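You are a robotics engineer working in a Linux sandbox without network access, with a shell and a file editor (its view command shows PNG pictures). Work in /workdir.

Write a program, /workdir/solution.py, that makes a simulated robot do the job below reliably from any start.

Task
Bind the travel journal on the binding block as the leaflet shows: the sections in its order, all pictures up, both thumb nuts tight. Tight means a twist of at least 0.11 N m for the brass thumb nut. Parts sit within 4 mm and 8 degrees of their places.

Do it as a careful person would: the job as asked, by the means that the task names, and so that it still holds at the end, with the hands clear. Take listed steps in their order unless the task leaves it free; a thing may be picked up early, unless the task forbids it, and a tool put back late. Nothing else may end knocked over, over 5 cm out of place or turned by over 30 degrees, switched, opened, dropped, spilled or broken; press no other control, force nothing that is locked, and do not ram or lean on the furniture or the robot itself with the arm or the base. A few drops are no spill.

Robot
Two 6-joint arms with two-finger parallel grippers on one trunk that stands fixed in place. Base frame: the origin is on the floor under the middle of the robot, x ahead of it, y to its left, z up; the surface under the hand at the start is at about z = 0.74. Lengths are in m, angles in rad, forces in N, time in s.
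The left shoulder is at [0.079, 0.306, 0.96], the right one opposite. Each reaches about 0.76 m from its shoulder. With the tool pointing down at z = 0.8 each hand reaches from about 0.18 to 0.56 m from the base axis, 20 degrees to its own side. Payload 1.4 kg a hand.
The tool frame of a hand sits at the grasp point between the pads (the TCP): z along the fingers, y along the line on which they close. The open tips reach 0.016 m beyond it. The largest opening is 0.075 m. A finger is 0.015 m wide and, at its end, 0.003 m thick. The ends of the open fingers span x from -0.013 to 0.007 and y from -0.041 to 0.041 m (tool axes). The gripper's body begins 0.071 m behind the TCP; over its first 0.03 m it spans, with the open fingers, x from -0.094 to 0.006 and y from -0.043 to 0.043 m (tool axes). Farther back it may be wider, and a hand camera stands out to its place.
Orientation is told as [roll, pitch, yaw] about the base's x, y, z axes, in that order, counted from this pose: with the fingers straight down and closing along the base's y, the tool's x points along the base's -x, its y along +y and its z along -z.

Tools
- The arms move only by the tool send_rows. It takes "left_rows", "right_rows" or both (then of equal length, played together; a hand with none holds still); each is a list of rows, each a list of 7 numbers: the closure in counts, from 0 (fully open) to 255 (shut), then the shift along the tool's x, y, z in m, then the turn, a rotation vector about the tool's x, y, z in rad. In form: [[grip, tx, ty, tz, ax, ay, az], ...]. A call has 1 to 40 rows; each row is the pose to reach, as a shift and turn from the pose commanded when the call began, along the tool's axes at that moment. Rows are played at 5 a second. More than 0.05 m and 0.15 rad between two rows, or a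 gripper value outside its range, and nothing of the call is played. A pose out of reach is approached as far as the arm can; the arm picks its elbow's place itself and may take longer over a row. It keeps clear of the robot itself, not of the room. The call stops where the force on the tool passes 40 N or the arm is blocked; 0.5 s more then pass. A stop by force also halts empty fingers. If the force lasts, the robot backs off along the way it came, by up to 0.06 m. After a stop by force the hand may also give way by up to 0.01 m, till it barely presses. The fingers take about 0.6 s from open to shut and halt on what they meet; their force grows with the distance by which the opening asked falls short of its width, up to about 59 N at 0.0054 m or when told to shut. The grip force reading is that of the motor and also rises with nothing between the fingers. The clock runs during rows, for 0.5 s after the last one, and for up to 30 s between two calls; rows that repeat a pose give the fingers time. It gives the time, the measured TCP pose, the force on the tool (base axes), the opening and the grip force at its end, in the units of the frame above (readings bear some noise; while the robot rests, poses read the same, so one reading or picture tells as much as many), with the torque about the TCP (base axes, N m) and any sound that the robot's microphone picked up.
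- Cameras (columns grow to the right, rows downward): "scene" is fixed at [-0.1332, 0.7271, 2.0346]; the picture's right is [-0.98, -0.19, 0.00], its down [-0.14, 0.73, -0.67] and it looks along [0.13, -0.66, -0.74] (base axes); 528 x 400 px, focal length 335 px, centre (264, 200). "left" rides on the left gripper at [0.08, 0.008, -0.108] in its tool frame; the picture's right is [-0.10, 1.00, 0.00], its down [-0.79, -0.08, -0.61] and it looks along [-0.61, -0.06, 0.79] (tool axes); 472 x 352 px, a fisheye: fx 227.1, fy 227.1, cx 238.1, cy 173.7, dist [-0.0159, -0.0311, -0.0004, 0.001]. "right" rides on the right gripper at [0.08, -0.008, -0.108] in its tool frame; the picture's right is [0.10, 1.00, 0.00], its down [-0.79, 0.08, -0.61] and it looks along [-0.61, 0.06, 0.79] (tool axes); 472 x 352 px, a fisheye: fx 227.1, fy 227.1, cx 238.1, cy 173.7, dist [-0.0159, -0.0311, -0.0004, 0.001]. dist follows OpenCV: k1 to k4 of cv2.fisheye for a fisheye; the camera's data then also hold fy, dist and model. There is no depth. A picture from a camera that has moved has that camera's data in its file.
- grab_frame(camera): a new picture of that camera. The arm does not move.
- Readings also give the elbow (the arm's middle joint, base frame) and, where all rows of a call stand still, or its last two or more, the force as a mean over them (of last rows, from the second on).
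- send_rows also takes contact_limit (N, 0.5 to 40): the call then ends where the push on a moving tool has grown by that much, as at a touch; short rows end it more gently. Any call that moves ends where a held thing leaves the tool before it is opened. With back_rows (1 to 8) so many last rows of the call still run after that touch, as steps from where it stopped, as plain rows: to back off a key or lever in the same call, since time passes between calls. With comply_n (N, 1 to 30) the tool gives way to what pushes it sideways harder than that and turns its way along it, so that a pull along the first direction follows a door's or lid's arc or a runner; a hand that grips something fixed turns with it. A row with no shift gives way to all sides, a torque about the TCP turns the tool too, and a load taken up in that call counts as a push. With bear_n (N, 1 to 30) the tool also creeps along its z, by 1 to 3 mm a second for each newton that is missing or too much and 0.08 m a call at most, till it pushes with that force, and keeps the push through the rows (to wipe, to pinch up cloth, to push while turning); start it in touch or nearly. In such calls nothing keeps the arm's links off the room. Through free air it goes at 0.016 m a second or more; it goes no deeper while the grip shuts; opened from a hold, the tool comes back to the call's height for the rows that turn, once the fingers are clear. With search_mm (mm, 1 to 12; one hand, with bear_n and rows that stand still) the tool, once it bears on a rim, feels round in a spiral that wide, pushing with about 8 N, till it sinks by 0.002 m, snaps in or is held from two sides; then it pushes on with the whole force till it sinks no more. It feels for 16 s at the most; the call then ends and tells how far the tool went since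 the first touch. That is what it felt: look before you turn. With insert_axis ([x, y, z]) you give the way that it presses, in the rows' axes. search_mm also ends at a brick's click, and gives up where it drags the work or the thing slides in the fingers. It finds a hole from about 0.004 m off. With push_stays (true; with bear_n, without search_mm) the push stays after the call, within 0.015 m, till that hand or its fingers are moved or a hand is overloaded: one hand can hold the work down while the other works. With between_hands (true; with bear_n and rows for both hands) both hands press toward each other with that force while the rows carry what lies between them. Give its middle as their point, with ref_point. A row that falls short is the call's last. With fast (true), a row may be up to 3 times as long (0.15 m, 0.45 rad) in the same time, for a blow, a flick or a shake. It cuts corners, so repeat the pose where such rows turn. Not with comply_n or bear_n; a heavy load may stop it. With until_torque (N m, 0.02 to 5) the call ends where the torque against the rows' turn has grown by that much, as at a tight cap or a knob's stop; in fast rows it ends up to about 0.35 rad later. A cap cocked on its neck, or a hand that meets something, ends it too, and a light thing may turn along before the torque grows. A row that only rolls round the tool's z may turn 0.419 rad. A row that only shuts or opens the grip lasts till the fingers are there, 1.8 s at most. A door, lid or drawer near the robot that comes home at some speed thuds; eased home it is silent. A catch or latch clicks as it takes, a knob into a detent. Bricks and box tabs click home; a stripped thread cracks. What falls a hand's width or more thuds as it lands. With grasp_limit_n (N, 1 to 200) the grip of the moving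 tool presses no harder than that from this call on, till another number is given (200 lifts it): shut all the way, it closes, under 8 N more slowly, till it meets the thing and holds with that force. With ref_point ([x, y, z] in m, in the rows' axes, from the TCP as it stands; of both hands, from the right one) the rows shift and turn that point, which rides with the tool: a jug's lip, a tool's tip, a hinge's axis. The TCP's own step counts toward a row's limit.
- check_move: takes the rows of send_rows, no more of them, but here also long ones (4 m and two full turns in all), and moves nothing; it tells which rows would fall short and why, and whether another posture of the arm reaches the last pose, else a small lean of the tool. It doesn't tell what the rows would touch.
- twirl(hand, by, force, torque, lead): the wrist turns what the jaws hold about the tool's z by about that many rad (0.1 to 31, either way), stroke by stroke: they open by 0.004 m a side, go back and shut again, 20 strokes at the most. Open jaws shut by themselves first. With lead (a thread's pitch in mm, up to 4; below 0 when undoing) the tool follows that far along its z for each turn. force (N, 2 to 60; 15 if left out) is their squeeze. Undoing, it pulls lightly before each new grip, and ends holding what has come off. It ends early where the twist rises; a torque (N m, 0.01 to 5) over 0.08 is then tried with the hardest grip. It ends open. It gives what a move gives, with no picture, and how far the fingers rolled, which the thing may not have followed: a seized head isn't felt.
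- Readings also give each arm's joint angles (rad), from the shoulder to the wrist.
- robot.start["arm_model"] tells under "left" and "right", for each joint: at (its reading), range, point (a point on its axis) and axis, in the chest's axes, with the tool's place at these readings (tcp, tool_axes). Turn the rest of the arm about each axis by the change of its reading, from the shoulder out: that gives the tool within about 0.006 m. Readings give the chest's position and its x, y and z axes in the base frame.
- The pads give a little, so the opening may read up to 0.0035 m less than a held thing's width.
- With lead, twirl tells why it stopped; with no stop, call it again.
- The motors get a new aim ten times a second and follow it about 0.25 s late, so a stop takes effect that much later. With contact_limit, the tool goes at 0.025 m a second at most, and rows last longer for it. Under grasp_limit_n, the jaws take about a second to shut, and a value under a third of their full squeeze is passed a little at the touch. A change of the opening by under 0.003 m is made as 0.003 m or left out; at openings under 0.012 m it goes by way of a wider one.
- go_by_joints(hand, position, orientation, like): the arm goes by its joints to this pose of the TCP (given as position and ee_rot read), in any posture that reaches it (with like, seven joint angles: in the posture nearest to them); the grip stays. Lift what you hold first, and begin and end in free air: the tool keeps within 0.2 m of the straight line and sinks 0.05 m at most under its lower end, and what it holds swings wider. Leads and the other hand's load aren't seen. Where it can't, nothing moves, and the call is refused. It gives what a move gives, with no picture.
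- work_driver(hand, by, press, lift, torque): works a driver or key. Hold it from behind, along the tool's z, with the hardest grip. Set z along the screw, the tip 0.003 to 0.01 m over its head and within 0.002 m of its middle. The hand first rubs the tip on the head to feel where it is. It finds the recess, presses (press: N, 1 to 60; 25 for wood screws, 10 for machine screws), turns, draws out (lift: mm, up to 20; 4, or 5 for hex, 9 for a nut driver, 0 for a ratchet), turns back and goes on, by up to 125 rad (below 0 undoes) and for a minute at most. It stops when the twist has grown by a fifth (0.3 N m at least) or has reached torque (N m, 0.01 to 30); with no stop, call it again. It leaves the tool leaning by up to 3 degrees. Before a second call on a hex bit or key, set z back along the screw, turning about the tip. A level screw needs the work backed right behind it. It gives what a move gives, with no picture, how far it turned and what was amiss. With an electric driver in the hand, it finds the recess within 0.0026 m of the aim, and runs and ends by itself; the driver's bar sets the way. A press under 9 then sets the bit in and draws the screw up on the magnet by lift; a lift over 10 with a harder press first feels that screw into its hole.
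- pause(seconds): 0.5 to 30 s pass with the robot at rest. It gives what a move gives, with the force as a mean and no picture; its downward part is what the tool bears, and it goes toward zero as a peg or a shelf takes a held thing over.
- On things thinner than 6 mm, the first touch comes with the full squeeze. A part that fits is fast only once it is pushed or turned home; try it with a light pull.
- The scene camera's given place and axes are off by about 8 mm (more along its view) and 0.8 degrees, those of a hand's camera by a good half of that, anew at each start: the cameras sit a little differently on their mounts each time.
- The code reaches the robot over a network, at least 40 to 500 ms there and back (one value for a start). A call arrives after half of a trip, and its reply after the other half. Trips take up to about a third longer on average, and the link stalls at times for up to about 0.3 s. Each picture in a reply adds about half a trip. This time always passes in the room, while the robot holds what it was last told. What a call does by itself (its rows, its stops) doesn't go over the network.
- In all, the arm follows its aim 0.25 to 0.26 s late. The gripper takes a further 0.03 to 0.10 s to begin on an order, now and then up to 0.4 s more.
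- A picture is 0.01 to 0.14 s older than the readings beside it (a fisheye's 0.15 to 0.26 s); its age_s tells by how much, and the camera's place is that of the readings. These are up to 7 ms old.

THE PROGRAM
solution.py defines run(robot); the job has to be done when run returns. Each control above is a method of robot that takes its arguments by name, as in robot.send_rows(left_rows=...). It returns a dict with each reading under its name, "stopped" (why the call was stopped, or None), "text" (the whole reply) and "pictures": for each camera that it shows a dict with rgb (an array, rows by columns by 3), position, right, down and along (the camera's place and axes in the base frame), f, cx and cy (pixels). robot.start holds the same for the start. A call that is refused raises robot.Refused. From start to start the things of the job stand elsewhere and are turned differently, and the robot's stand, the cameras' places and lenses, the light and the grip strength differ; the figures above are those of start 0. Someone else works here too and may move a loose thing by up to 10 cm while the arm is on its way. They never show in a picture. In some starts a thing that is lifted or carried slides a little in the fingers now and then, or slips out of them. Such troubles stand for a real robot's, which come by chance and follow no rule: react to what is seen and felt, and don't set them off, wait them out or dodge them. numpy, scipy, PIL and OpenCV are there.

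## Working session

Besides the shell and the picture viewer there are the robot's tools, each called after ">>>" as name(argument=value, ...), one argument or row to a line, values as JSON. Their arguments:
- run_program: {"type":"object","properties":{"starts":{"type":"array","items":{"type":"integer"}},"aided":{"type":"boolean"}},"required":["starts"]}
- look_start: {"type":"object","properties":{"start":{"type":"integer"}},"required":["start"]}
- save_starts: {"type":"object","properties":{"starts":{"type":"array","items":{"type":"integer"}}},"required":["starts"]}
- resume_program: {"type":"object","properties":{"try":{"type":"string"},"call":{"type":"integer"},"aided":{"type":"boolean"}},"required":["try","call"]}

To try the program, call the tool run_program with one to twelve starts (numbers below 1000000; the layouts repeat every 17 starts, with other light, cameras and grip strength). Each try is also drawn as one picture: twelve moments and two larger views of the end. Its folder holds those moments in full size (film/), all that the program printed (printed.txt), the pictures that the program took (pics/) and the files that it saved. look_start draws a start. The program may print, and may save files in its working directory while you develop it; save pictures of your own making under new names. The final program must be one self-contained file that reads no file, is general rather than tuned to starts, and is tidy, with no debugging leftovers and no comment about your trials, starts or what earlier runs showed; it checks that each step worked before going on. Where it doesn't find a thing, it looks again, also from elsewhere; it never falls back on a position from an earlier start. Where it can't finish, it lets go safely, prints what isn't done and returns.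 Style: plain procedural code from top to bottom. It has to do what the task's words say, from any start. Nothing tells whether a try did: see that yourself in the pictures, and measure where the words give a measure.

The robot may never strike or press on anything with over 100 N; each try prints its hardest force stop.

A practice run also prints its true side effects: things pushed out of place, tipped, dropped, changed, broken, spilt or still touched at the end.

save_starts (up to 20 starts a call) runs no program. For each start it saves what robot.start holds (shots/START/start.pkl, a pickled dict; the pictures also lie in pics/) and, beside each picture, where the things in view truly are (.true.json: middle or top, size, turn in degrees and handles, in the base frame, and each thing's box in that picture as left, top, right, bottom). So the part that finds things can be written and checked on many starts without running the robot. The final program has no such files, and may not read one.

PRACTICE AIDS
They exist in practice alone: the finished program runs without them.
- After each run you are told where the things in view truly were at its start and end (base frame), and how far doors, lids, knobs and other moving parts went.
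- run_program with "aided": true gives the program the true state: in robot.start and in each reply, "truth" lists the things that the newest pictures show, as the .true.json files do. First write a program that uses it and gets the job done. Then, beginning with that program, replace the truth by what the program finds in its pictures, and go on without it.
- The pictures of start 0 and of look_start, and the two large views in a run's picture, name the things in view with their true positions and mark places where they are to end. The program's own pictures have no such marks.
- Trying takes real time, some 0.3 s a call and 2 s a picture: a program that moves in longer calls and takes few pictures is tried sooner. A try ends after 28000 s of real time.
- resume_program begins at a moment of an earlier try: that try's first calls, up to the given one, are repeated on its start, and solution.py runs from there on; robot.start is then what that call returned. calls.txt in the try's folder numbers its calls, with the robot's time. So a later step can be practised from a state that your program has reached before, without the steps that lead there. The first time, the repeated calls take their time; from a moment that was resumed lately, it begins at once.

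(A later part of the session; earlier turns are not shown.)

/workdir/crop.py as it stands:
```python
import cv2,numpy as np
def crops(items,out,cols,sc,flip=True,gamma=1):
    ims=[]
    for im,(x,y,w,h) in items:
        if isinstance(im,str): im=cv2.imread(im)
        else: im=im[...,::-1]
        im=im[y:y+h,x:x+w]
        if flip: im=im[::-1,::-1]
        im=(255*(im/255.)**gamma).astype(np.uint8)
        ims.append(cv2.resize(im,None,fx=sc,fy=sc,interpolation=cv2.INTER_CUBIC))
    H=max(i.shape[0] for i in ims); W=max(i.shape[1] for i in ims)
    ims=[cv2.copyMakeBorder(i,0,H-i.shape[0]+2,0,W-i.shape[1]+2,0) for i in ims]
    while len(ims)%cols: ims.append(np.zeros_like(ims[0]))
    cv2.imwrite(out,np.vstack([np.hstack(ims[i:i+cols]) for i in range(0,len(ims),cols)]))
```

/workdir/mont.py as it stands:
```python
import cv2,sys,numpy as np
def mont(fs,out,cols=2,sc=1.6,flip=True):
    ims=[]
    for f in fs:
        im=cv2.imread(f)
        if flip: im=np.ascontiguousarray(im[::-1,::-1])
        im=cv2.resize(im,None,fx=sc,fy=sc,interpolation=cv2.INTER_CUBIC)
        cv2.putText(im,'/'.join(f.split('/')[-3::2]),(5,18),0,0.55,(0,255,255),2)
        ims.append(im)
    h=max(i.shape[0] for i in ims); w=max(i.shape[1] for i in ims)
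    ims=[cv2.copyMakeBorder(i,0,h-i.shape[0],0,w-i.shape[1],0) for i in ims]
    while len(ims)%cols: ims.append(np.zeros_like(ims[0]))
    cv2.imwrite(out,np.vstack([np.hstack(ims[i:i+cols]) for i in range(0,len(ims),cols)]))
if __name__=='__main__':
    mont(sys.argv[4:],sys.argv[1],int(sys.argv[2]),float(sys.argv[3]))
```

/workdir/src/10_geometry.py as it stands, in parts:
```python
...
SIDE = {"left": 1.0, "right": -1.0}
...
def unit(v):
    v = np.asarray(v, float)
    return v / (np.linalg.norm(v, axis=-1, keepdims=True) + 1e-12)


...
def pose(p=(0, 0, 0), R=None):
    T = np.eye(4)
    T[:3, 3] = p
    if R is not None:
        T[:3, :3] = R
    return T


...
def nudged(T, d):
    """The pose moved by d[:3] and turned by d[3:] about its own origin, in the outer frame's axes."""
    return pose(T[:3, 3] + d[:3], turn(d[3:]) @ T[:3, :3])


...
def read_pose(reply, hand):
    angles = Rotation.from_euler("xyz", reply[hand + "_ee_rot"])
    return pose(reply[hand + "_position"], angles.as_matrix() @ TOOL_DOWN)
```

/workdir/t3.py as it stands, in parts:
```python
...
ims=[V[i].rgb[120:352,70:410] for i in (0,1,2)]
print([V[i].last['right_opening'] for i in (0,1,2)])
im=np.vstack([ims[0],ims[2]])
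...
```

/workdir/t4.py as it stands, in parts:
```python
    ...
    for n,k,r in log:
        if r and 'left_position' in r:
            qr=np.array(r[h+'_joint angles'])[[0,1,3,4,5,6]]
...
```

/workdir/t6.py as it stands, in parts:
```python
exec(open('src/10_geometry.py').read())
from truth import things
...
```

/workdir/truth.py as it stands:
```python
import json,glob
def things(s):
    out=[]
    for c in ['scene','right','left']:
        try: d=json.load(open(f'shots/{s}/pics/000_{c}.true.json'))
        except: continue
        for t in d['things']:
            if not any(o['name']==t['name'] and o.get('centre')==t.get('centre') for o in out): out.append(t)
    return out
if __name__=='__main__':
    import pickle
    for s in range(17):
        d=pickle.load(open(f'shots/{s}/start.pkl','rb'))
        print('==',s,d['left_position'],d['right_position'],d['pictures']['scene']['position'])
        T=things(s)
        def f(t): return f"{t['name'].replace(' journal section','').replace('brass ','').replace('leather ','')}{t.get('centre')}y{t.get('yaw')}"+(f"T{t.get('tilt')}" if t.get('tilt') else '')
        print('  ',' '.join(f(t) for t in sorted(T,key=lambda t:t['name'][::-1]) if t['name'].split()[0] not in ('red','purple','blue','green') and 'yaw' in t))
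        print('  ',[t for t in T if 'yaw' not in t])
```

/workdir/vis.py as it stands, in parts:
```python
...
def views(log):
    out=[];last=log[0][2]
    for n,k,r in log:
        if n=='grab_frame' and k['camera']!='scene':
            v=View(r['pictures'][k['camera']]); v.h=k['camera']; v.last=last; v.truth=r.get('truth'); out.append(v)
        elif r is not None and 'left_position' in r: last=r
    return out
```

>>> run_program(
  starts=[0,1,2,3,4,5,6,7,8],
)

```text
start 0: the program ran to its end; ended at 45 s after 32 calls; force stops 0; side effects: none; picture: runs/006_start0/film.png
truly, at the start (base frame, m): binding block middle [0.523, -0.023, 0.755], turned -92.0 degrees; brass post bar middle [0.682, -0.164, 0.77], turned 166.0 degrees; black back cover middle [0.375, -0.048, 0.756], turned -72.0 degrees; purple journal section middle [0.439, -0.26, 0.756], turned -90.0 degrees; yellow journal section middle [0.484, 0.186, 0.756], turned -81.0 degrees; teal journal section middle [0.745, 0.227, 0.756], turned -81.0 degrees; red journal section middle [0.527, -0.26, 0.756], turned -90.0 degrees; green journal section middle [0.571, 0.2, 0.756], turned -81.0 degrees; pink journal section middle [0.615, -0.259, 0.756], turned -90.0 degrees; blue journal section middle [0.658, 0.213, 0.756], turned -81.0 degrees; orange journal section middle [0.351, -0.26, 0.756], turned -90.0 degrees; brown front cover middle [0.644, -0.018, 0.756], turned -100.0 degrees; leather washer middle [0.485, -0.388, 0.758], turned 90.0 degrees; leather washer middle [0.535, -0.388, 0.758], turned 90.0 degrees; brass thumb nut middle [0.52, -0.454, 0.746], turned -93.0 degrees; brass thumb nut middle [0.338, -0.392, 0.746], turned -54.0 degrees
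truly, at the end (base frame, m): binding block middle [0.523, -0.023, 0.755], turned -92.0 degrees; brass post bar middle [0.682, -0.164, 0.77], turned 166.0 degrees; black back cover middle [0.375, -0.048, 0.756], turned -72.0 degrees; purple journal section middle [0.439, -0.26, 0.756], turned -90.0 degrees; yellow journal section middle [0.484, 0.186, 0.756], turned -81.0 degrees; teal journal section middle [0.745, 0.227, 0.756], turned -81.0 degrees; red journal section middle [0.527, -0.26, 0.756], turned -90.0 degrees; green journal section middle [0.571, 0.2, 0.756], turned -81.0 degrees; pink journal section middle [0.615, -0.259, 0.756], turned -90.0 degrees; blue journal section middle [0.658, 0.213, 0.756], turned -81.0 degrees; orange journal section middle [0.351, -0.26, 0.756], turned -90.0 degrees; brown front cover middle [0.644, -0.018, 0.756], turned -100.0 degrees; leather washer middle [0.485, -0.388, 0.758], turned 90.0 degrees; brass thumb nut middle [0.52, -0.454, 0.746], turned -93.0 degrees; brass thumb nut middle [0.338, -0.392, 0.746], turned -54.0 degrees; red paint tube middle [0.425, -0.549, 0.75], turned -82.0 degrees
truly, parts that move: white card box left front ear turns from 90 (shut) to 0 (open) degrees: -0 at the start, -0 to -0 on the way, -0 at the end

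start 1: the program ran to its end; ended at 51 s after 32 calls; force stops 0; side effects: none; picture: runs/006_start1/film.png
truly, at the start (base frame, m): binding block middle [0.421, 0.021, 0.755], turned -90.0 degrees; brass post bar middle [0.353, -0.402, 0.77], turned 85.0 degrees; black back cover middle [0.272, 0.005, 0.756], turned -85.0 degrees; purple journal section middle [0.388, -0.194, 0.756], turned -87.0 degrees; yellow journal section middle [0.295, 0.229, 0.756], turned -83.0 degrees; teal journal section middle [0.557, 0.263, 0.756], turned -83.0 degrees; red journal section middle [0.476, -0.189, 0.756], turned -87.0 degrees; green journal section middle [0.383, 0.24, 0.756], turned -83.0 degrees; pink journal section middle [0.564, -0.185, 0.756], turned -87.0 degrees; blue journal section middle [0.47, 0.251, 0.756], turned -83.0 degrees; orange journal section middle [0.301, -0.199, 0.756], turned -87.0 degrees; brown front cover middle [0.563, 0.039, 0.756], turned -85.0 degrees; leather washer middle [0.394, -0.33, 0.758], turned 90.0 degrees; leather washer middle [0.444, -0.33, 0.758], turned 90.0 degrees; brass thumb nut middle [0.516, -0.371, 0.748], turned -1.0 degrees; brass thumb nut middle [0.429, -0.415, 0.746], turned -68.0 degrees
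truly, at the end (base frame, m): binding block middle [0.421, 0.021, 0.755], turned -90.0 degrees; brass post bar middle [0.353, -0.402, 0.77], turned 85.0 degrees; black back cover middle [0.272, 0.005, 0.756], turned -85.0 degrees; purple journal section middle [0.388, -0.194, 0.756], turned -87.0 degrees; yellow journal section middle [0.295, 0.229, 0.756], turned -83.0 degrees; teal journal section middle [0.557, 0.263, 0.756], turned -83.0 degrees; red journal section middle [0.476, -0.189, 0.756], turned -87.0 degrees; green journal section middle [0.383, 0.24, 0.756], turned -83.0 degrees; pink journal section middle [0.564, -0.185, 0.756], turned -87.0 degrees; blue journal section middle [0.47, 0.251, 0.756], turned -83.0 degrees; orange journal section middle [0.301, -0.199, 0.756], turned -87.0 degrees; brown front cover middle [0.563, 0.039, 0.756], turned -85.0 degrees; leather washer middle [0.394, -0.33, 0.758], turned 90.0 degrees; brass thumb nut middle [0.516, -0.371, 0.748], turned -1.0 degrees; brass thumb nut middle [0.429, -0.415, 0.746], turned -68.0 degrees; red paint tube middle [0.325, -0.498, 0.75], turned -82.0 degrees
truly, parts that move: white card box left side turns from 90 (shut) to 0 (open) degrees: 0 at the start, 0 to 0 on the way, 0 at the end; white card box inner wall turns from 90 (shut) to 0 (open) degrees: 0 at the start, 0 to 0 on the way, 0 at the end

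start 2: the program ran to its end; ended at 56 s after 32 calls; force stops 0; side effects: none; picture: runs/006_start2/film.png
truly, at the start (base frame, m): binding block middle [0.507, 0.015, 0.755], turned -97.0 degrees; brass post bar middle [0.347, -0.328, 0.77], turned -156.0 degrees; black back cover middle [0.361, 0.006, 0.756], turned -77.0 degrees; purple journal section middle [0.461, -0.195, 0.756], turned -90.0 degrees; yellow journal section middle [0.394, 0.313, 0.756], turned -107.0 degrees; teal journal section middle [0.646, 0.234, 0.756], turned -107.0 degrees; red journal section middle [0.549, -0.195, 0.756], turned -90.0 degrees; green journal section middle [0.478, 0.286, 0.756], turned -107.0 degrees; pink journal section middle [0.637, -0.195, 0.756], turned -90.0 degrees; blue journal section middle [0.562, 0.26, 0.756], turned -107.0 degrees; orange journal section middle [0.373, -0.195, 0.756], turned -90.0 degrees; brown front cover middle [0.634, 0.033, 0.756], turned -78.0 degrees; leather washer middle [0.518, -0.328, 0.758], turned 91.0 degrees; leather washer middle [0.568, -0.328, 0.758], turned 91.0 degrees; brass thumb nut middle [0.708, -0.383, 0.746], turned -103.0 degrees; brass thumb nut middle [0.402, -0.423, 0.746], turned 36.0 degrees
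truly, at the end (base frame, m): binding block middle [0.507, 0.015, 0.755], turned -97.0 degrees; brass post bar middle [0.347, -0.328, 0.77], turned -156.0 degrees; black back cover middle [0.361, 0.006, 0.756], turned -77.0 degrees; purple journal section middle [0.461, -0.195, 0.756], turned -90.0 degrees; yellow journal section middle [0.394, 0.313, 0.756], turned -107.0 degrees; teal journal section middle [0.646, 0.234, 0.756], turned -107.0 degrees; red journal section middle [0.549, -0.195, 0.756], turned -90.0 degrees; green journal section middle [0.478, 0.286, 0.756], turned -107.0 degrees; pink journal section middle [0.637, -0.195, 0.756], turned -90.0 degrees; blue journal section middle [0.562, 0.26, 0.756], turned -107.0 degrees; orange journal section middle [0.373, -0.195, 0.756], turned -90.0 degrees; brown front cover middle [0.634, 0.033, 0.756], turned -78.0 degrees; brass thumb nut middle [0.402, -0.423, 0.746], turned 36.0 degrees; red paint tube middle [0.425, -0.499, 0.75], turned -82.0 degrees; white card box left front ear middle [0.414, -0.631, 0.741], turned to -0.0 degrees (shut 90.0, open 0.0); yellow paint tube middle [0.5, -0.499, 0.75], turned -96.0 degrees
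truly, parts that move: white card box left front ear turns from 90 (shut) to 0 (open) degrees: -0 at the start, -0 to -0 on the way, -0 at the end; white card box left side turns from 90 (shut) to 0 (open) degrees: 0 at the start, 0 to 0 on the way, 0 at the end

start 3: the program ran to its end; ended at 47 s after 32 calls; force stops 0; side effects: none; picture: runs/006_start3/film.png
truly, at the start (base frame, m): binding block middle [0.46, 0.064, 0.755], turned -99.0 degrees; brass post bar middle [0.309, -0.304, 0.77], turned -116.0 degrees; black back cover middle [0.305, 0.105, 0.756], turned -93.0 degrees; purple journal section middle [0.384, -0.153, 0.756], turned -89.0 degrees; yellow journal section middle [0.334, 0.378, 0.756], turned -102.0 degrees; teal journal section middle [0.592, 0.324, 0.756], turned -102.0 degrees; red journal section middle [0.472, -0.151, 0.756], turned -89.0 degrees; green journal section middle [0.42, 0.36, 0.756], turned -102.0 degrees; pink journal section middle [0.56, -0.149, 0.756], turned -89.0 degrees; blue journal section middle [0.506, 0.342, 0.756], turned -102.0 degrees; orange journal section middle [0.296, -0.154, 0.756], turned -89.0 degrees; brown front cover middle [0.602, 0.058, 0.756], turned -104.0 degrees; leather washer middle [0.474, -0.288, 0.758], turned 90.0 degrees; leather washer middle [0.524, -0.288, 0.758], turned 90.0 degrees; brass thumb nut middle [0.589, -0.264, 0.754], turned 152.0 degrees; brass thumb nut middle [0.572, -0.385, 0.746], turned 157.0 degrees
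truly, at the end (base frame, m): binding block middle [0.46, 0.064, 0.755], turned -99.0 degrees; brass post bar middle [0.309, -0.304, 0.77], turned -116.0 degrees; black back cover middle [0.305, 0.105, 0.756], turned -93.0 degrees; purple journal section middle [0.384, -0.153, 0.756], turned -89.0 degrees; yellow journal section middle [0.334, 0.378, 0.756], turned -102.0 degrees; teal journal section middle [0.592, 0.324, 0.756], turned -102.0 degrees; red journal section middle [0.472, -0.151, 0.756], turned -89.0 degrees; green journal section middle [0.42, 0.36, 0.756], turned -102.0 degrees; pink journal section middle [0.56, -0.149, 0.756], turned -89.0 degrees; blue journal section middle [0.506, 0.342, 0.756], turned -102.0 degrees; orange journal section middle [0.296, -0.154, 0.756], turned -89.0 degrees; brown front cover middle [0.602, 0.058, 0.756], turned -104.0 degrees; red paint tube middle [0.375, -0.449, 0.75], turned -82.0 degrees; white card box left front ear middle [0.364, -0.581, 0.741], turned to -0.0 degrees (shut 90.0, open 0.0); yellow paint tube middle [0.45, -0.449, 0.75], turned -96.0 degrees; drying rest middle [0.463, 0.351, 0.747], turned -102.0 degrees
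truly, parts that move: white card box left side turns from 90 (shut) to 0 (open) degrees: 0 at the start, 0 to 0 on the way, 0 at the end; white card box inner wall turns from 90 (shut) to 0 (open) degrees: 0 at the start, 0 to 0 on the way, 0 at the end; white card box left front ear turns from 90 (shut) to 0 (open) degrees: -0 at the start, -0 to -0 on the way, -0 at the end

start 4: the program ran to its end; ended at 45 s after 32 calls; force stops 0; side effects: none; picture: runs/006_start4/film.png
truly, at the start (base frame, m): binding block middle [0.451, 0.174, 0.755], turned -86.0 degrees; brass post bar middle [0.719, -0.143, 0.746], turned 43.0 degrees; black back cover middle [0.318, 0.199, 0.756], turned -102.0 degrees; purple journal section middle [0.407, -0.038, 0.756], turned -88.0 degrees; yellow journal section middle [0.353, 0.434, 0.756], turned -102.0 degrees; teal journal section middle [0.611, 0.379, 0.756], turned -102.0 degrees; red journal section middle [0.495, -0.034, 0.756], turned -88.0 degrees; green journal section middle [0.439, 0.415, 0.756], turned -102.0 degrees; pink journal section middle [0.582, -0.031, 0.756], turned -88.0 degrees; blue journal section middle [0.525, 0.397, 0.756], turned -102.0 degrees; orange journal section middle [0.319, -0.041, 0.756], turned -88.0 degrees; brown front cover middle [0.617, 0.183, 0.756], turned -77.0 degrees; brass thumb nut middle [0.284, -0.19, 0.746], turned 90.0 degrees; brass thumb nut middle [0.257, 0.005, 0.746], turned 159.0 degrees; white card box left front ear middle [0.364, -0.481, 0.741], turned to -0.0 degrees (shut 90.0, open 0.0); red paint tube middle [0.375, -0.348, 0.75], turned -82.0 degrees
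truly, at the end (base frame, m): binding block middle [0.451, 0.174, 0.755], turned -86.0 degrees; brass post bar middle [0.719, -0.143, 0.746], turned 43.0 degrees; black back cover middle [0.318, 0.199, 0.756], turned -102.0 degrees; purple journal section middle [0.407, -0.038, 0.756], turned -88.0 degrees; yellow journal section middle [0.353, 0.434, 0.756], turned -102.0 degrees; teal journal section middle [0.611, 0.379, 0.756], turned -102.0 degrees; red journal section middle [0.495, -0.034, 0.756], turned -88.0 degrees; green journal section middle [0.439, 0.415, 0.756], turned -102.0 degrees; pink journal section middle [0.582, -0.031, 0.756], turned -88.0 degrees; blue journal section middle [0.525, 0.397, 0.756], turned -102.0 degrees; orange journal section middle [0.319, -0.041, 0.756], turned -88.0 degrees; brown front cover middle [0.617, 0.183, 0.756], turned -77.0 degrees; brass thumb nut middle [0.284, -0.19, 0.746], turned 90.0 degrees; brass thumb nut middle [0.257, 0.005, 0.746], turned 159.0 degrees; white card box left front ear middle [0.364, -0.481, 0.741], turned to -0.0 degrees (shut 90.0, open 0.0); red paint tube middle [0.375, -0.348, 0.75], turned -82.0 degrees
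truly, parts that move: white card box left front ear turns from 90 (shut) to 0 (open) degrees: -0 at the start, -0 to -0 on the way, -0 at the end; white card box inner wall turns from 90 (shut) to 0 (open) degrees: 0 at the start, 0 to 0 on the way, 0 at the end; white card box front wall turns from 90 (shut) to 0 (open) degrees: -0 at the start, -0 to -0 on the way, -0 at the end; white card box left side turns from 90 (shut) to 0 (open) degrees: 0 at the start, 0 to 0 on the way, 0 at the end

start 5: the program ran to its end; ended at 47 s after 32 calls; force stops 0; side effects: none; picture: runs/006_start5/film.png
truly, at the start (base frame, m): binding block middle [0.366, 0.013, 0.755], turned -89.0 degrees; brass post bar middle [0.519, -0.366, 0.77], turned -75.0 degrees; black back cover middle [0.25, 0.062, 0.756], turned -103.0 degrees; purple journal section middle [0.297, -0.195, 0.756], turned -92.0 degrees; yellow journal section middle [0.214, 0.269, 0.756], turned -88.0 degrees; teal journal section middle [0.478, 0.278, 0.756], turned -88.0 degrees; red journal section middle [0.384, -0.199, 0.756], turned -92.0 degrees; green journal section middle [0.302, 0.272, 0.756], turned -88.0 degrees; pink journal section middle [0.472, -0.202, 0.756], turned -92.0 degrees; blue journal section middle [0.39, 0.275, 0.756], turned -88.0 degrees; orange journal section middle [0.209, -0.192, 0.756], turned -92.0 degrees; brown front cover middle [0.5, -0.011, 0.756], turned -100.0 degrees; leather washer middle [0.287, -0.354, 0.758], turned 94.0 degrees; leather washer middle [0.337, -0.35, 0.758], turned 94.0 degrees; brass thumb nut middle [0.233, -0.068, 0.746], turned -12.0 degrees; brass thumb nut middle [0.471, -0.46, 0.746], turned 52.0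 degrees
truly, at the end (base frame, m): binding block middle [0.366, 0.013, 0.755], turned -89.0 degrees; brass post bar middle [0.519, -0.366, 0.77], turned -75.0 degrees; black back cover middle [0.25, 0.062, 0.756], turned -103.0 degrees; purple journal section middle [0.297, -0.195, 0.756], turned -92.0 degrees; yellow journal section middle [0.214, 0.269, 0.756], turned -88.0 degrees; teal journal section middle [0.478, 0.278, 0.756], turned -88.0 degrees; red journal section middle [0.384, -0.199, 0.756], turned -92.0 degrees; green journal section middle [0.302, 0.272, 0.756], turned -88.0 degrees; pink journal section middle [0.472, -0.202, 0.756], turned -92.0 degrees; blue journal section middle [0.39, 0.275, 0.756], turned -88.0 degrees; orange journal section middle [0.209, -0.192, 0.756], turned -92.0 degrees; brown front cover middle [0.5, -0.011, 0.756], turned -100.0 degrees; leather washer middle [0.287, -0.354, 0.758], turned 94.0 degrees; leather washer middle [0.337, -0.35, 0.758], turned 94.0 degrees; brass thumb nut middle [0.233, -0.068, 0.746], turned -12.0 degrees; brass thumb nut middle [0.471, -0.46, 0.746], turned 52.0 degrees
truly, parts that move: white card box left front ear turns from 90 (shut) to 0 (open) degrees: -0 at the start, -0 to -0 on the way, -0 at the end

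start 6: the program ran to its end; ended at 53 s after 32 calls; force stops 0; side effects: none; picture: runs/006_start6/film.png
truly, at the start (base frame, m): binding block middle [0.408, 0.07, 0.755], turned -91.0 degrees; brass post bar middle [0.561, -0.361, 0.77], turned 125.0 degrees; black back cover middle [0.257, 0.059, 0.756], turned -86.0 degrees; purple journal section middle [0.386, -0.15, 0.756], turned -89.0 degrees; yellow journal section middle [0.278, 0.28, 0.756], turned -90.0 degrees; teal journal section middle [0.542, 0.281, 0.756], turned -90.0 degrees; red journal section middle [0.474, -0.148, 0.756], turned -89.0 degrees; green journal section middle [0.366, 0.28, 0.756], turned -90.0 degrees; pink journal section middle [0.562, -0.146, 0.756], turned -89.0 degrees; blue journal section middle [0.454, 0.281, 0.756], turned -90.0 degrees; orange journal section middle [0.298, -0.151, 0.756], turned -89.0 degrees; brown front cover middle [0.566, 0.052, 0.756], turned -73.0 degrees; leather washer middle [0.385, -0.288, 0.758], turned 90.0 degrees; leather washer middle [0.435, -0.288, 0.758], turned 90.0 degrees; brass thumb nut middle [0.26, -0.354, 0.746], turned 176.0 degrees; brass thumb nut middle [0.323, -0.002, 0.746], turned 9.0 degrees
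truly, at the end (base frame, m): binding block middle [0.408, 0.07, 0.755], turned -91.0 degrees; brass post bar middle [0.561, -0.361, 0.77], turned 125.0 degrees; black back cover middle [0.257, 0.059, 0.756], turned -86.0 degrees; purple journal section middle [0.386, -0.15, 0.756], turned -89.0 degrees; yellow journal section middle [0.278, 0.28, 0.756], turned -90.0 degrees; teal journal section middle [0.542, 0.281, 0.756], turned -90.0 degrees; red journal section middle [0.474, -0.148, 0.756], turned -89.0 degrees; green journal section middle [0.366, 0.28, 0.756], turned -90.0 degrees; pink journal section middle [0.562, -0.146, 0.756], turned -89.0 degrees; blue journal section middle [0.454, 0.281, 0.756], turned -90.0 degrees; orange journal section middle [0.298, -0.151, 0.756], turned -89.0 degrees; brown front cover middle [0.566, 0.052, 0.756], turned -73.0 degrees; leather washer middle [0.385, -0.288, 0.758], turned 90.0 degrees; brass thumb nut middle [0.26, -0.354, 0.746], turned 176.0 degrees; brass thumb nut middle [0.323, -0.002, 0.746], turned 9.0 degrees; red paint tube middle [0.325, -0.449, 0.75], turned -82.0 degrees
truly, parts that move: white card box left front ear turns from 90 (shut) to 0 (open) degrees: -0 at the start, -0 to -0 on the way, -0 at the end; white card box left side turns from 90 (shut) to 0 (open) degrees: 0 at the start, 0 to 0 on the way, 0 at the end

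start 7: the program ran to its end; ended at 48 s after 32 calls; force stops 0; side effects: none; picture: runs/006_start7/film.png
truly, at the start (base frame, m): binding block middle [0.512, 0.017, 0.755], turned -96.0 degrees; brass post bar middle [0.618, -0.409, 0.77], turned 21.0 degrees; black back cover middle [0.387, 0.039, 0.756], turned -91.0 degrees; purple journal section middle [0.441, -0.193, 0.756], turned -94.0 degrees; yellow journal section middle [0.369, 0.236, 0.756], turned -83.0 degrees; teal journal section middle [0.631, 0.269, 0.756], turned -83.0 degrees; red journal section middle [0.529, -0.199, 0.756], turned -94.0 degrees; green journal section middle [0.456, 0.247, 0.756], turned -83.0 degrees; pink journal section middle [0.616, -0.206, 0.756], turned -94.0 degrees; blue journal section middle [0.543, 0.258, 0.756], turned -83.0 degrees; orange journal section middle [0.353, -0.186, 0.756], turned -94.0 degrees; brown front cover middle [0.664, -0.009, 0.756], turned -100.0 degrees; leather washer middle [0.485, -0.338, 0.758], turned 90.0 degrees; leather washer middle [0.535, -0.338, 0.758], turned 90.0 degrees; brass thumb nut middle [0.48, -0.412, 0.746], turned -169.0 degrees; brass thumb nut middle [0.325, -0.305, 0.746], turned -111.0 degrees
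truly, at the end (base frame, m): binding block middle [0.512, 0.017, 0.755], turned -96.0 degrees; brass post bar middle [0.618, -0.409, 0.77], turned 21.0 degrees; black back cover middle [0.387, 0.039, 0.756], turned -91.0 degrees; purple journal section middle [0.441, -0.193, 0.756], turned -94.0 degrees; yellow journal section middle [0.369, 0.236, 0.756], turned -83.0 degrees; teal journal section middle [0.631, 0.269, 0.756], turned -83.0 degrees; red journal section middle [0.529, -0.199, 0.756], turned -94.0 degrees; green journal section middle [0.456, 0.247, 0.756], turned -83.0 degrees; pink journal section middle [0.616, -0.206, 0.756], turned -94.0 degrees; blue journal section middle [0.543, 0.258, 0.756], turned -83.0 degrees; orange journal section middle [0.353, -0.186, 0.756], turned -94.0 degrees; brown front cover middle [0.664, -0.009, 0.756], turned -100.0 degrees; brass thumb nut middle [0.48, -0.412, 0.746], turned -169.0 degrees; brass thumb nut middle [0.325, -0.305, 0.746], turned -111.0 degrees; red paint tube middle [0.425, -0.499, 0.75], turned -82.0 degrees; white card box left front ear middle [0.414, -0.631, 0.741], turned to -0.0 degrees (shut 90.0, open 0.0)
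truly, parts that move: white card box left front ear turns from 90 (shut) to 0 (open) degrees: -0 at the start, -0 to -0 on the way, -0 at the end

start 8: the program ran to its end; ended at 53 s after 32 calls; force stops 0; side effects: none; picture: runs/006_start8/film.png
truly, at the start (base frame, m): binding block middle [0.498, 0.091, 0.755], turned -84.0 degrees; brass post bar middle [0.492, -0.361, 0.77], turned 105.0 degrees; black back cover middle [0.369, 0.078, 0.756], turned -81.0 degrees; purple journal section middle [0.462, -0.132, 0.756], turned -95.0 degrees; yellow journal section middle [0.385, 0.349, 0.756], turned -99.0 degrees; teal journal section middle [0.646, 0.307, 0.756], turned -99.0 degrees; red journal section middle [0.549, -0.14, 0.756], turned -95.0 degrees; green journal section middle [0.472, 0.335, 0.756], turned -99.0 degrees; pink journal section middle [0.637, -0.148, 0.756], turned -95.0 degrees; blue journal section middle [0.559, 0.321, 0.756], turned -99.0 degrees; orange journal section middle [0.374, -0.124, 0.756], turned -95.0 degrees; brown front cover middle [0.615, 0.057, 0.756], turned -84.0 degrees; leather washer middle [0.486, -0.282, 0.758], turned 90.0 degrees; leather washer middle [0.536, -0.282, 0.758], turned 90.0 degrees; fittings board middle [0.496, -0.282, 0.749], turned -90.0 degrees; drying rest middle [0.506, -0.136, 0.747], turned -95.0 degrees
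truly, at the end (base frame, m): binding block middle [0.498, 0.091, 0.755], turned -84.0 degrees; brass post bar middle [0.492, -0.361, 0.77], turned 105.0 degrees; black back cover middle [0.369, 0.078, 0.756], turned -81.0 degrees; purple journal section middle [0.462, -0.132, 0.756], turned -95.0 degrees; yellow journal section middle [0.385, 0.349, 0.756], turned -99.0 degrees; teal journal section middle [0.646, 0.307, 0.756], turned -99.0 degrees; red journal section middle [0.549, -0.14, 0.756], turned -95.0 degrees; green journal section middle [0.472, 0.335, 0.756], turned -99.0 degrees; pink journal section middle [0.637, -0.148, 0.756], turned -95.0 degrees; blue journal section middle [0.559, 0.321, 0.756], turned -99.0 degrees; orange journal section middle [0.374, -0.124, 0.756], turned -95.0 degrees; brown front cover middle [0.615, 0.057, 0.756], turned -84.0 degrees; red paint tube middle [0.425, -0.449, 0.75], turned -82.0 degrees; white card box left front ear middle [0.414, -0.581, 0.741], turned to -0.0 degrees (shut 90.0, open 0.0); yellow paint tube middle [0.5, -0.449, 0.75], turned -96.0 degrees; white card box inner wall middle [0.365, -0.7, 0.741], turned to 0.0 degrees (shut 90.0, open 0.0)
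truly, parts that move: white card box left front ear turns from 90 (shut) to 0 (open) degrees: -0 at the start, -0 to -0 on the way, -0 at the end; white card box inner wall turns from 90 (shut) to 0 (open) degrees: 0 at the start, 0 to 0 on the way, 0 at the end
```

```bash
cd /workdir
cat > t7.py <<'E'
from vis import *
from crop import crops
it=[]
for s in range(9):
    V=views(pickle.load(open(f'runs/006_start{s}/log.pkl','rb')))
    it.append((V[10].rgb,(100,10,280,190)))
crops(it,'v/a.png',3,1.9)
V=views(pickle.load(open(f'runs/006_start8/log.pkl','rb')))
crops([(V[i].rgb,(0,0,472,270)) for i in (0,1,2,4,7,8,9,11,5)],'v/b.png',3,1.1)
E
python3 t7.py
```

```text
(no output)
```

View /workdir/v/a.png

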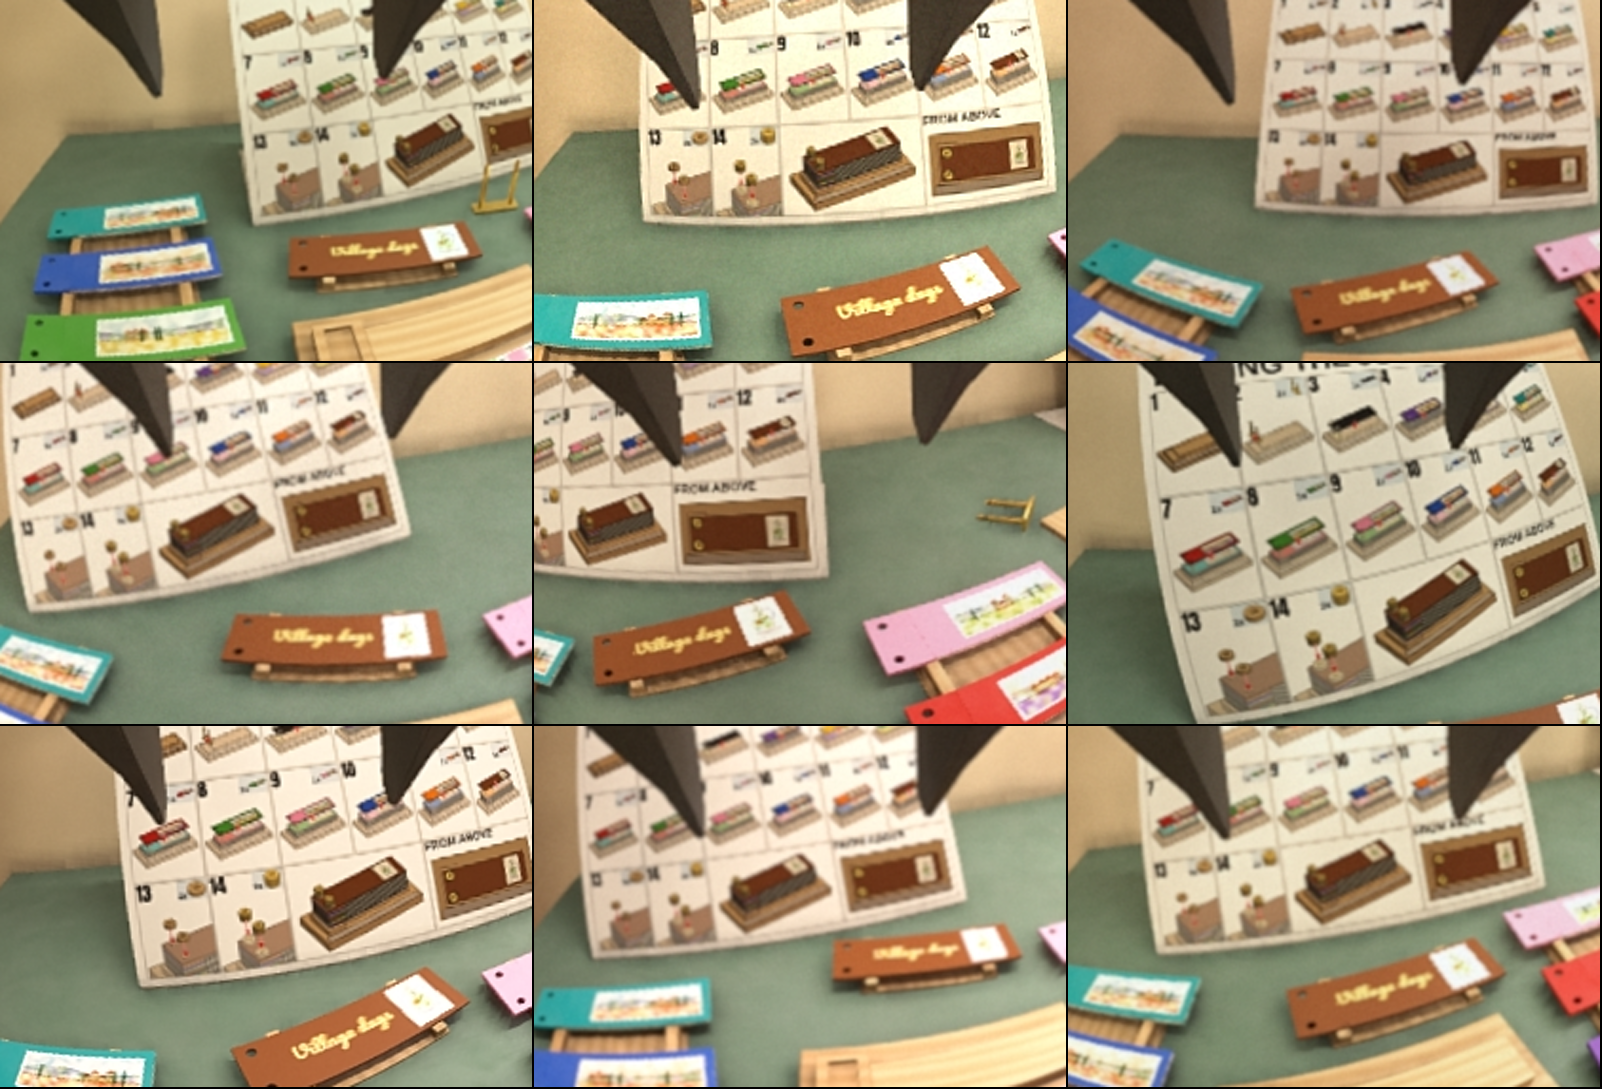

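View /workdir/v/b.png

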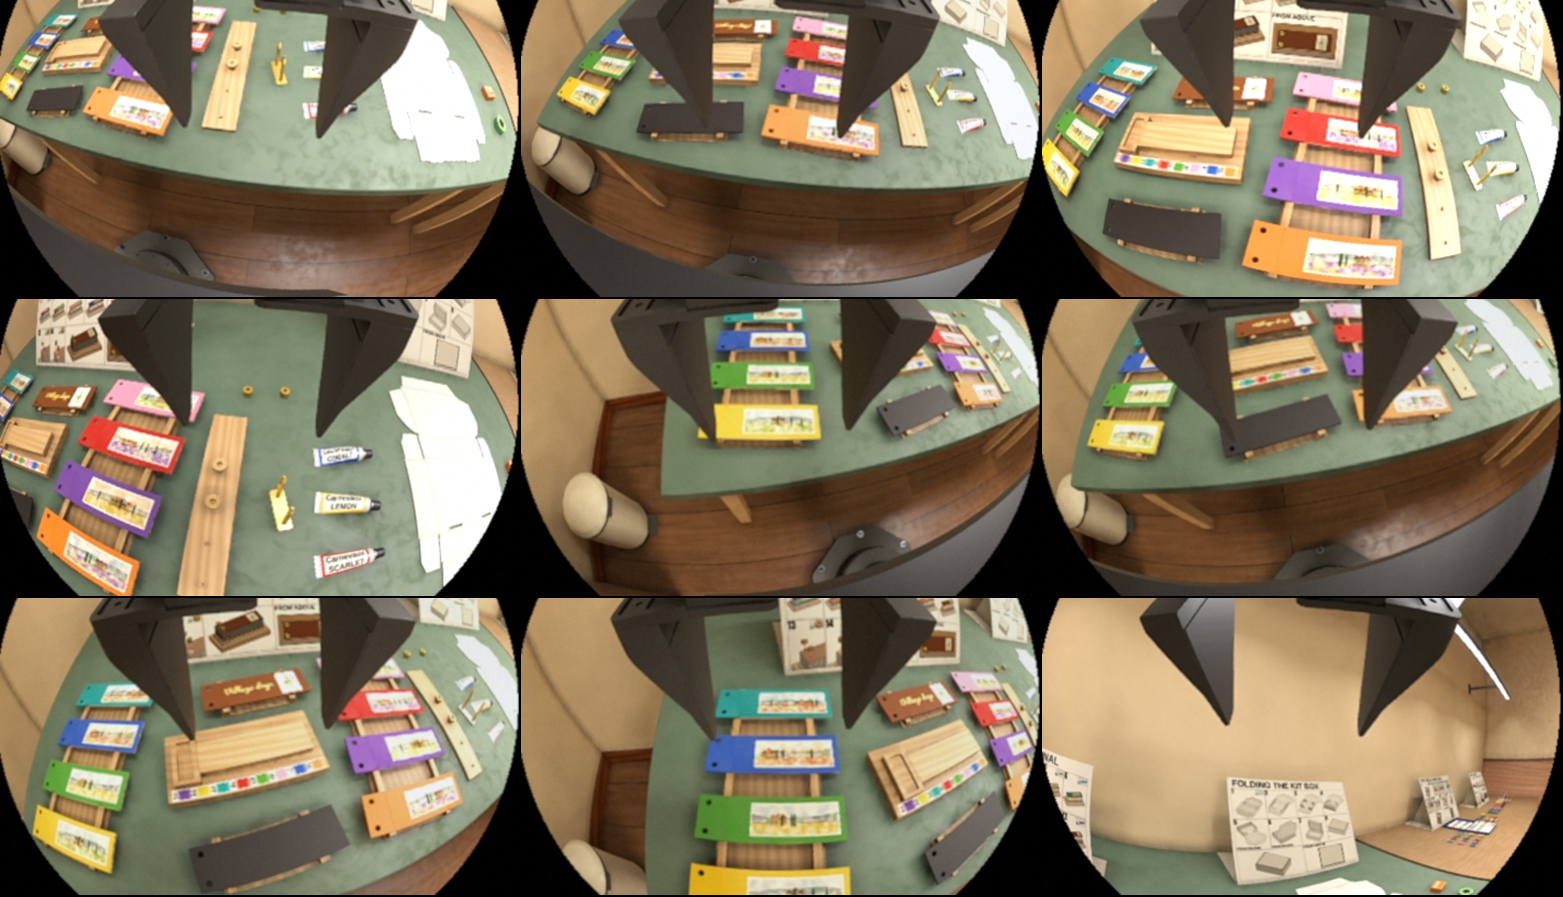

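```bash
cd /workdir; cat > src/20_camera.py <<'E'


# ---------------------------------------------------------------- hand cameras

def make_lens(picture):
    return Record(f=picture["f"], centre=np.array([picture["cx"], picture["cy"]]),
                  k=np.asarray(picture["dist"], float), size=picture["rgb"].shape[1::-1])


def distortion(lens, angle):
    a2 = angle * angle
    return 1 + a2 * (lens.k[0] + a2 * (lens.k[1] + a2 * (lens.k[2] + a2 * lens.k[3])))


def pixels_of(lens, points):
    """Pixels of points given in the camera's frame."""
    r = np.hypot(points[..., 0], points[..., 1]) + 1e-12
    angle = np.minimum(np.arctan2(r, points[..., 2]), 1.45)
    return points[..., :2] * (lens.f * angle * distortion(lens, angle) / r)[..., None] + lens.centre


def rays_of(lens, pixels):
    """Unit rays, in the camera's frame, through pixels."""
    x = (np.asarray(pixels, float) - lens.centre) / lens.f
    r = np.linalg.norm(x, axis=-1) + 1e-12
    angle = r.copy()
    for _ in range(10):
        angle = np.minimum(r / distortion(lens, angle), 1.45)
    return np.concatenate([x * (np.sin(angle) / r)[..., None], np.cos(angle)[..., None]], -1)


def project(view, points):
    return pixels_of(view.lens, (np.asarray(points, float) - view.T[:3, 3]) @ view.T[:3, :3])


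def on_plane(view, pixels, z):
    """Where the rays through pixels meet the level plane at height z."""
    rays = rays_of(view.lens, pixels) @ view.T[:3, :3].T
    return view.T[:3, 3] + rays * ((z - view.T[2, 3]) / np.minimum(rays[..., 2], -1e-3))[..., None]


def sample(image, pixels):
    """Interpolated image values; the result has the pixels' shape."""
    flat = np.asarray(pixels, np.float32).reshape(-1, 2)
    count = len(flat)
    padded = np.zeros((-(-max(count, 1) // 1024) * 1024, 2), np.float32)
    padded[:count] = flat
    values = cv2.remap(image, padded.reshape(-1, 1024, 2), None, cv2.INTER_LINEAR)
    return values.reshape((-1,) + image.shape[2:])[:count].reshape(np.shape(pixels)[:-1] + image.shape[2:])
E
cat > fingercal.py <<'E'
exec(open('src/10_geometry.py').read()); exec(open('src/20_camera.py').read())
import pickle
from scipy.optimize import least_squares
np.set_printoptions(linewidth=200,suppress=True,precision=2)
def nominal(h):
    sg=SIDE[h]
    R=Rotation.from_rotvec([-0.4967,-0.5476,1.6012] if h=='left' else [-0.5334,-0.4838,1.4155]).as_matrix()
    return pose((0.08,0.008*sg,-0.108),R)
data=[];cams=[]
for d in [f'006_start{s}' for s in range(9)]+[f'005_start{s}' for s in (1,4,6,11)]:
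    log=pickle.load(open(f'runs/{d}/log.pkl','rb')); last=None
    for n,k,r in log:
        if r and 'left_position' in r: last=r
        if n=='grab_frame':
            h=k['camera']
            if last[h+'_position'][2]>1.1:
                key=(d.split('start')[1],h)
                if key not in cams: cams.append(key)
                pic=r['pictures'][h]; data.append(Record(h=h,cam=cams.index(key),img=pic['rgb'].astype(np.float32).mean(2),lens=make_lens(pic),w=last[h+'_opening'],rgb=pic['rgb']))
print(len(data),len(cams))
# initial model from hand-picked points (start 6, right)
lens=data[0].lens; C=nominal('right')
def tri(a,b):
    ra,rb=[rays_of(lens,np.array(x,float))@C[:3,:3].T for x in (a,b)]
    s=np.linalg.lstsq(np.array([ra,-rb]).T,[0,-0.0375,0],rcond=None)[0]; return C[:3,3]+s[1]*rb
for a,b in (((177,141.5),(233,145)),((159.5,162),(223,170)),((110,209),(182,222)),((95,237),(176,250))): print(tri(a,b)*1e3)
def onin(a):
    r=rays_of(lens,np.array(a,float))@C[:3,:3].T; return C[:3,3]+r*(-0.0375+0.002-C[1,3])/r[1]
for a in ((179,143),(179.5,150),(178.5,165),(170.5,238)): print(onin(a)*1e3)
pickle.dump(([vars(d) for d in data],cams),open('fingerdata.pkl','wb'))
E
python3 fingercal.py
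```

```text
60 20
[ 4.07 -3.94 21.  ]
[ 2.63 -9.02 -5.21]
[  0.53 -25.59 -43.53]
[  4.22 -24.82 -61.1 ]
[ 13.8  -35.5    2.37]
[  8.83 -35.5    2.72]
[  1.33 -35.5   -1.94]
[-23.72 -35.5  -36.31]
```

```bash
cd /workdir; cat > fingercal2.py <<'E'
exec(open('src/10_geometry.py').read()); exec(open('src/20_camera.py').read())
import pickle
from scipy.optimize import least_squares
np.set_printoptions(linewidth=200,suppress=True,precision=2)
def nominal(h):
    R=Rotation.from_rotvec([-0.4967,-0.5476,1.6012] if h=='left' else [-0.5334,-0.4838,1.4155]).as_matrix()
    return pose((0.08,0.008*SIDE[h],-0.108),R)
data,cams=pickle.load(open('fingerdata.pkl','rb')); data=[Record(**d) for d in data]
M0=np.array([(5,25,-43),(5,8.5,-5),(5,3,16),(5,0,16),(-4,0,8),(-13,0,-8),(-40,1,-40)],float)
N=[10,7,2,3,5,9]
def pts(M,w,sg):
    P=[];T=[]
    for i,n in enumerate(N):
        t=(np.arange(n)+0.5)/n; t=0.5+(t-0.5)*(0.85 if n>2 else 0.4)
        P.append(M[i]+t[:,None]*(M[i+1]-M[i])); T.append(np.tile(M[i+1]-M[i],(n,1)))
    P=np.vstack(P)*1e-3; T=unit(np.vstack(T)); P=P+(0,w/2,0); return P*(1,sg,1),T*(1,sg,1)
seg=np.repeat(np.arange(6),N)
def cam(d,X): return nudged(nominal(d.h),X[d.cam]*1e-3)
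def px(d,X,P): C=cam(d,X); return pixels_of(d.lens,(P-C[:3,3])@C[:3,:3])
X=np.zeros((len(cams),6)); M=M0.copy()
for it,reach in enumerate((14,10,6,4,3,2,2)):
    obs=[]
    for d in data:
        for sg in (1,-1):
            P,T=pts(M,d.w,sg); uv=px(d,X,P); t=unit(px(d,X,P+1e-4*T)-uv); n=np.c_[-t[:,1],t[:,0]]*-sg
            s=np.arange(-reach-1,reach+1.01,0.25); pr=sample(d.img,uv[:,None]+s[None,:,None]*n[:,None])
            g=pr[:,8:]-pr[:,:-8]; s2=s[4:-4]; k=np.argmax(g,1); i=np.arange(len(k)); kk=np.clip(k,3,len(s2)-4)
            a,b,c=g[i,kk-3],g[i,kk],g[i,kk+3]; off=s2[kk]+0.75*np.clip(0.5*(a-c)/(a-2*b+c-1e-9),-1,1)
            good=(b>15)&(k==kk)&((d.w>0.02)|(seg<2))
            obs.append((d,sg,good,uv+off[:,None]*n,n))
    def res(x):
        Mx=x[:21].reshape(7,3); Xx=x[21:].reshape(-1,6); r=[]
        for d,sg,good,e,n in obs: r.append((((px(d,Xx,pts(Mx,d.w,sg)[0])-e)*n).sum(1))[good]/0.5)
        r.append((Xx/[2.6,2.6,2.6,4.5,4.5,4.5]).ravel()); r.append(((Mx-M0)/5).ravel()); r.append([(Mx[2,2]-16)/0.3,Mx[3,1]/0.3,Mx[4,1]/0.3,(Mx[3,2]-16)/0.5])
        return np.concatenate(r)
    o=least_squares(res,np.r_[M.ravel(),X.ravel()],loss='soft_l1',max_nfev=5); M=o.x[:21].reshape(7,3); X=o.x[21:].reshape(-1,6)
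    print(reach,len(o.fun),np.median(np.abs(o.fun))*0.5,flush=True)
print(M); print(X.mean(0),X.std(0)); print(np.c_[X[0::2],X[1::2]]); print(cams[:4])
ims=[]
for d in (data[0],data[1],data[30],data[33]):
    im=cv2.resize(d.rgb[120:250,90:390,::-1],None,fx=2.6,fy=2.6,interpolation=cv2.INTER_CUBIC)
    for sg in (1,-1):
        for u in px(d,X,pts(M,d.w,sg)[0]): cv2.circle(im,tuple(np.round(((u-(90,120)+0.5)*2.6-0.5)*16).astype(int).tolist()),16,(0,0,255),-1,shift=4)
    ims.append(im)
cv2.imwrite('v/a.png',np.vstack([np.hstack(ims[:2]),np.hstack(ims[2:])]))
E
time python3 fingercal2.py
```

```text
14 908 3.0956801479560987
10 1330 1.4794333341327421
6 1510 0.8906856275966032
4 1385 0.5001129469875069
3 1489 0.29070681175314544
2 1464 0.21289374785103976
2 1710 0.22766872857308346
[[  5.7   24.67 -42.9 ]
 [-14.13   0.39   8.56]
 [ -1.65   0.05  15.94]
 [  6.32   1.52  16.61]
 [  4.25   7.21  -9.91]
 [  4.87  12.08 -22.37]
 [-34.04   4.66 -46.42]]
[-0.52  0.66 -0.77 -1.69 -0.16  0.25] [2.81 2.54 4.06 4.13 1.06 2.27]
[[ 2.67 -1.19 -4.93  7.12  0.22 -3.02  1.73  0.37  0.27 -2.54  1.89 -1.74]
 [ 1.45 -1.83  0.93 -6.97 -2.06 -0.61 -0.58  1.54 -3.01 -1.41 -1.59  0.76]
 [-1.83 -0.77 -0.13 -1.39 -0.84  0.76 -2.16  3.07  2.7  -1.   -0.35  0.84]
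 [-0.1  -2.33 -2.45 -1.6  -0.78 -0.16  3.05  3.5  -0.34 -6.91  1.12 -0.17]
 [ 0.89 -2.24 -0.8  -1.68 -1.55  2.31 -6.14 -1.83 10.68 -7.79 -0.87  4.58]
 [ 3.92 -3.77 -2.24 -3.77 -1.31 -0.53  2.65  4.16 -5.42  4.33 -0.97 -1.79]
 [ 1.57  2.83 -5.98  3.35  0.72 -1.5  -0.85  2.47  3.36 -3.47  0.9  -1.32]
 [-0.31  5.44  0.54 -3.84  0.18 -0.46 -2.75  3.14 -0.4  -6.57  0.18  3.11]
 [-2.56 -2.26  1.48  2.11  1.08  2.48 -4.81  1.45  1.95  0.44 -0.45 -1.26]
 [-5.63  1.63 -2.43  3.98  0.23 -2.82 -0.51 -0.1  -9.25 -6.28  1.04  5.5 ]]
[('0', 'right'), ('0', 'left'), ('1', 'right'), ('1', 'left')]
real	0m53.768s
user	0m53.733s
sys	0m0.184s
```

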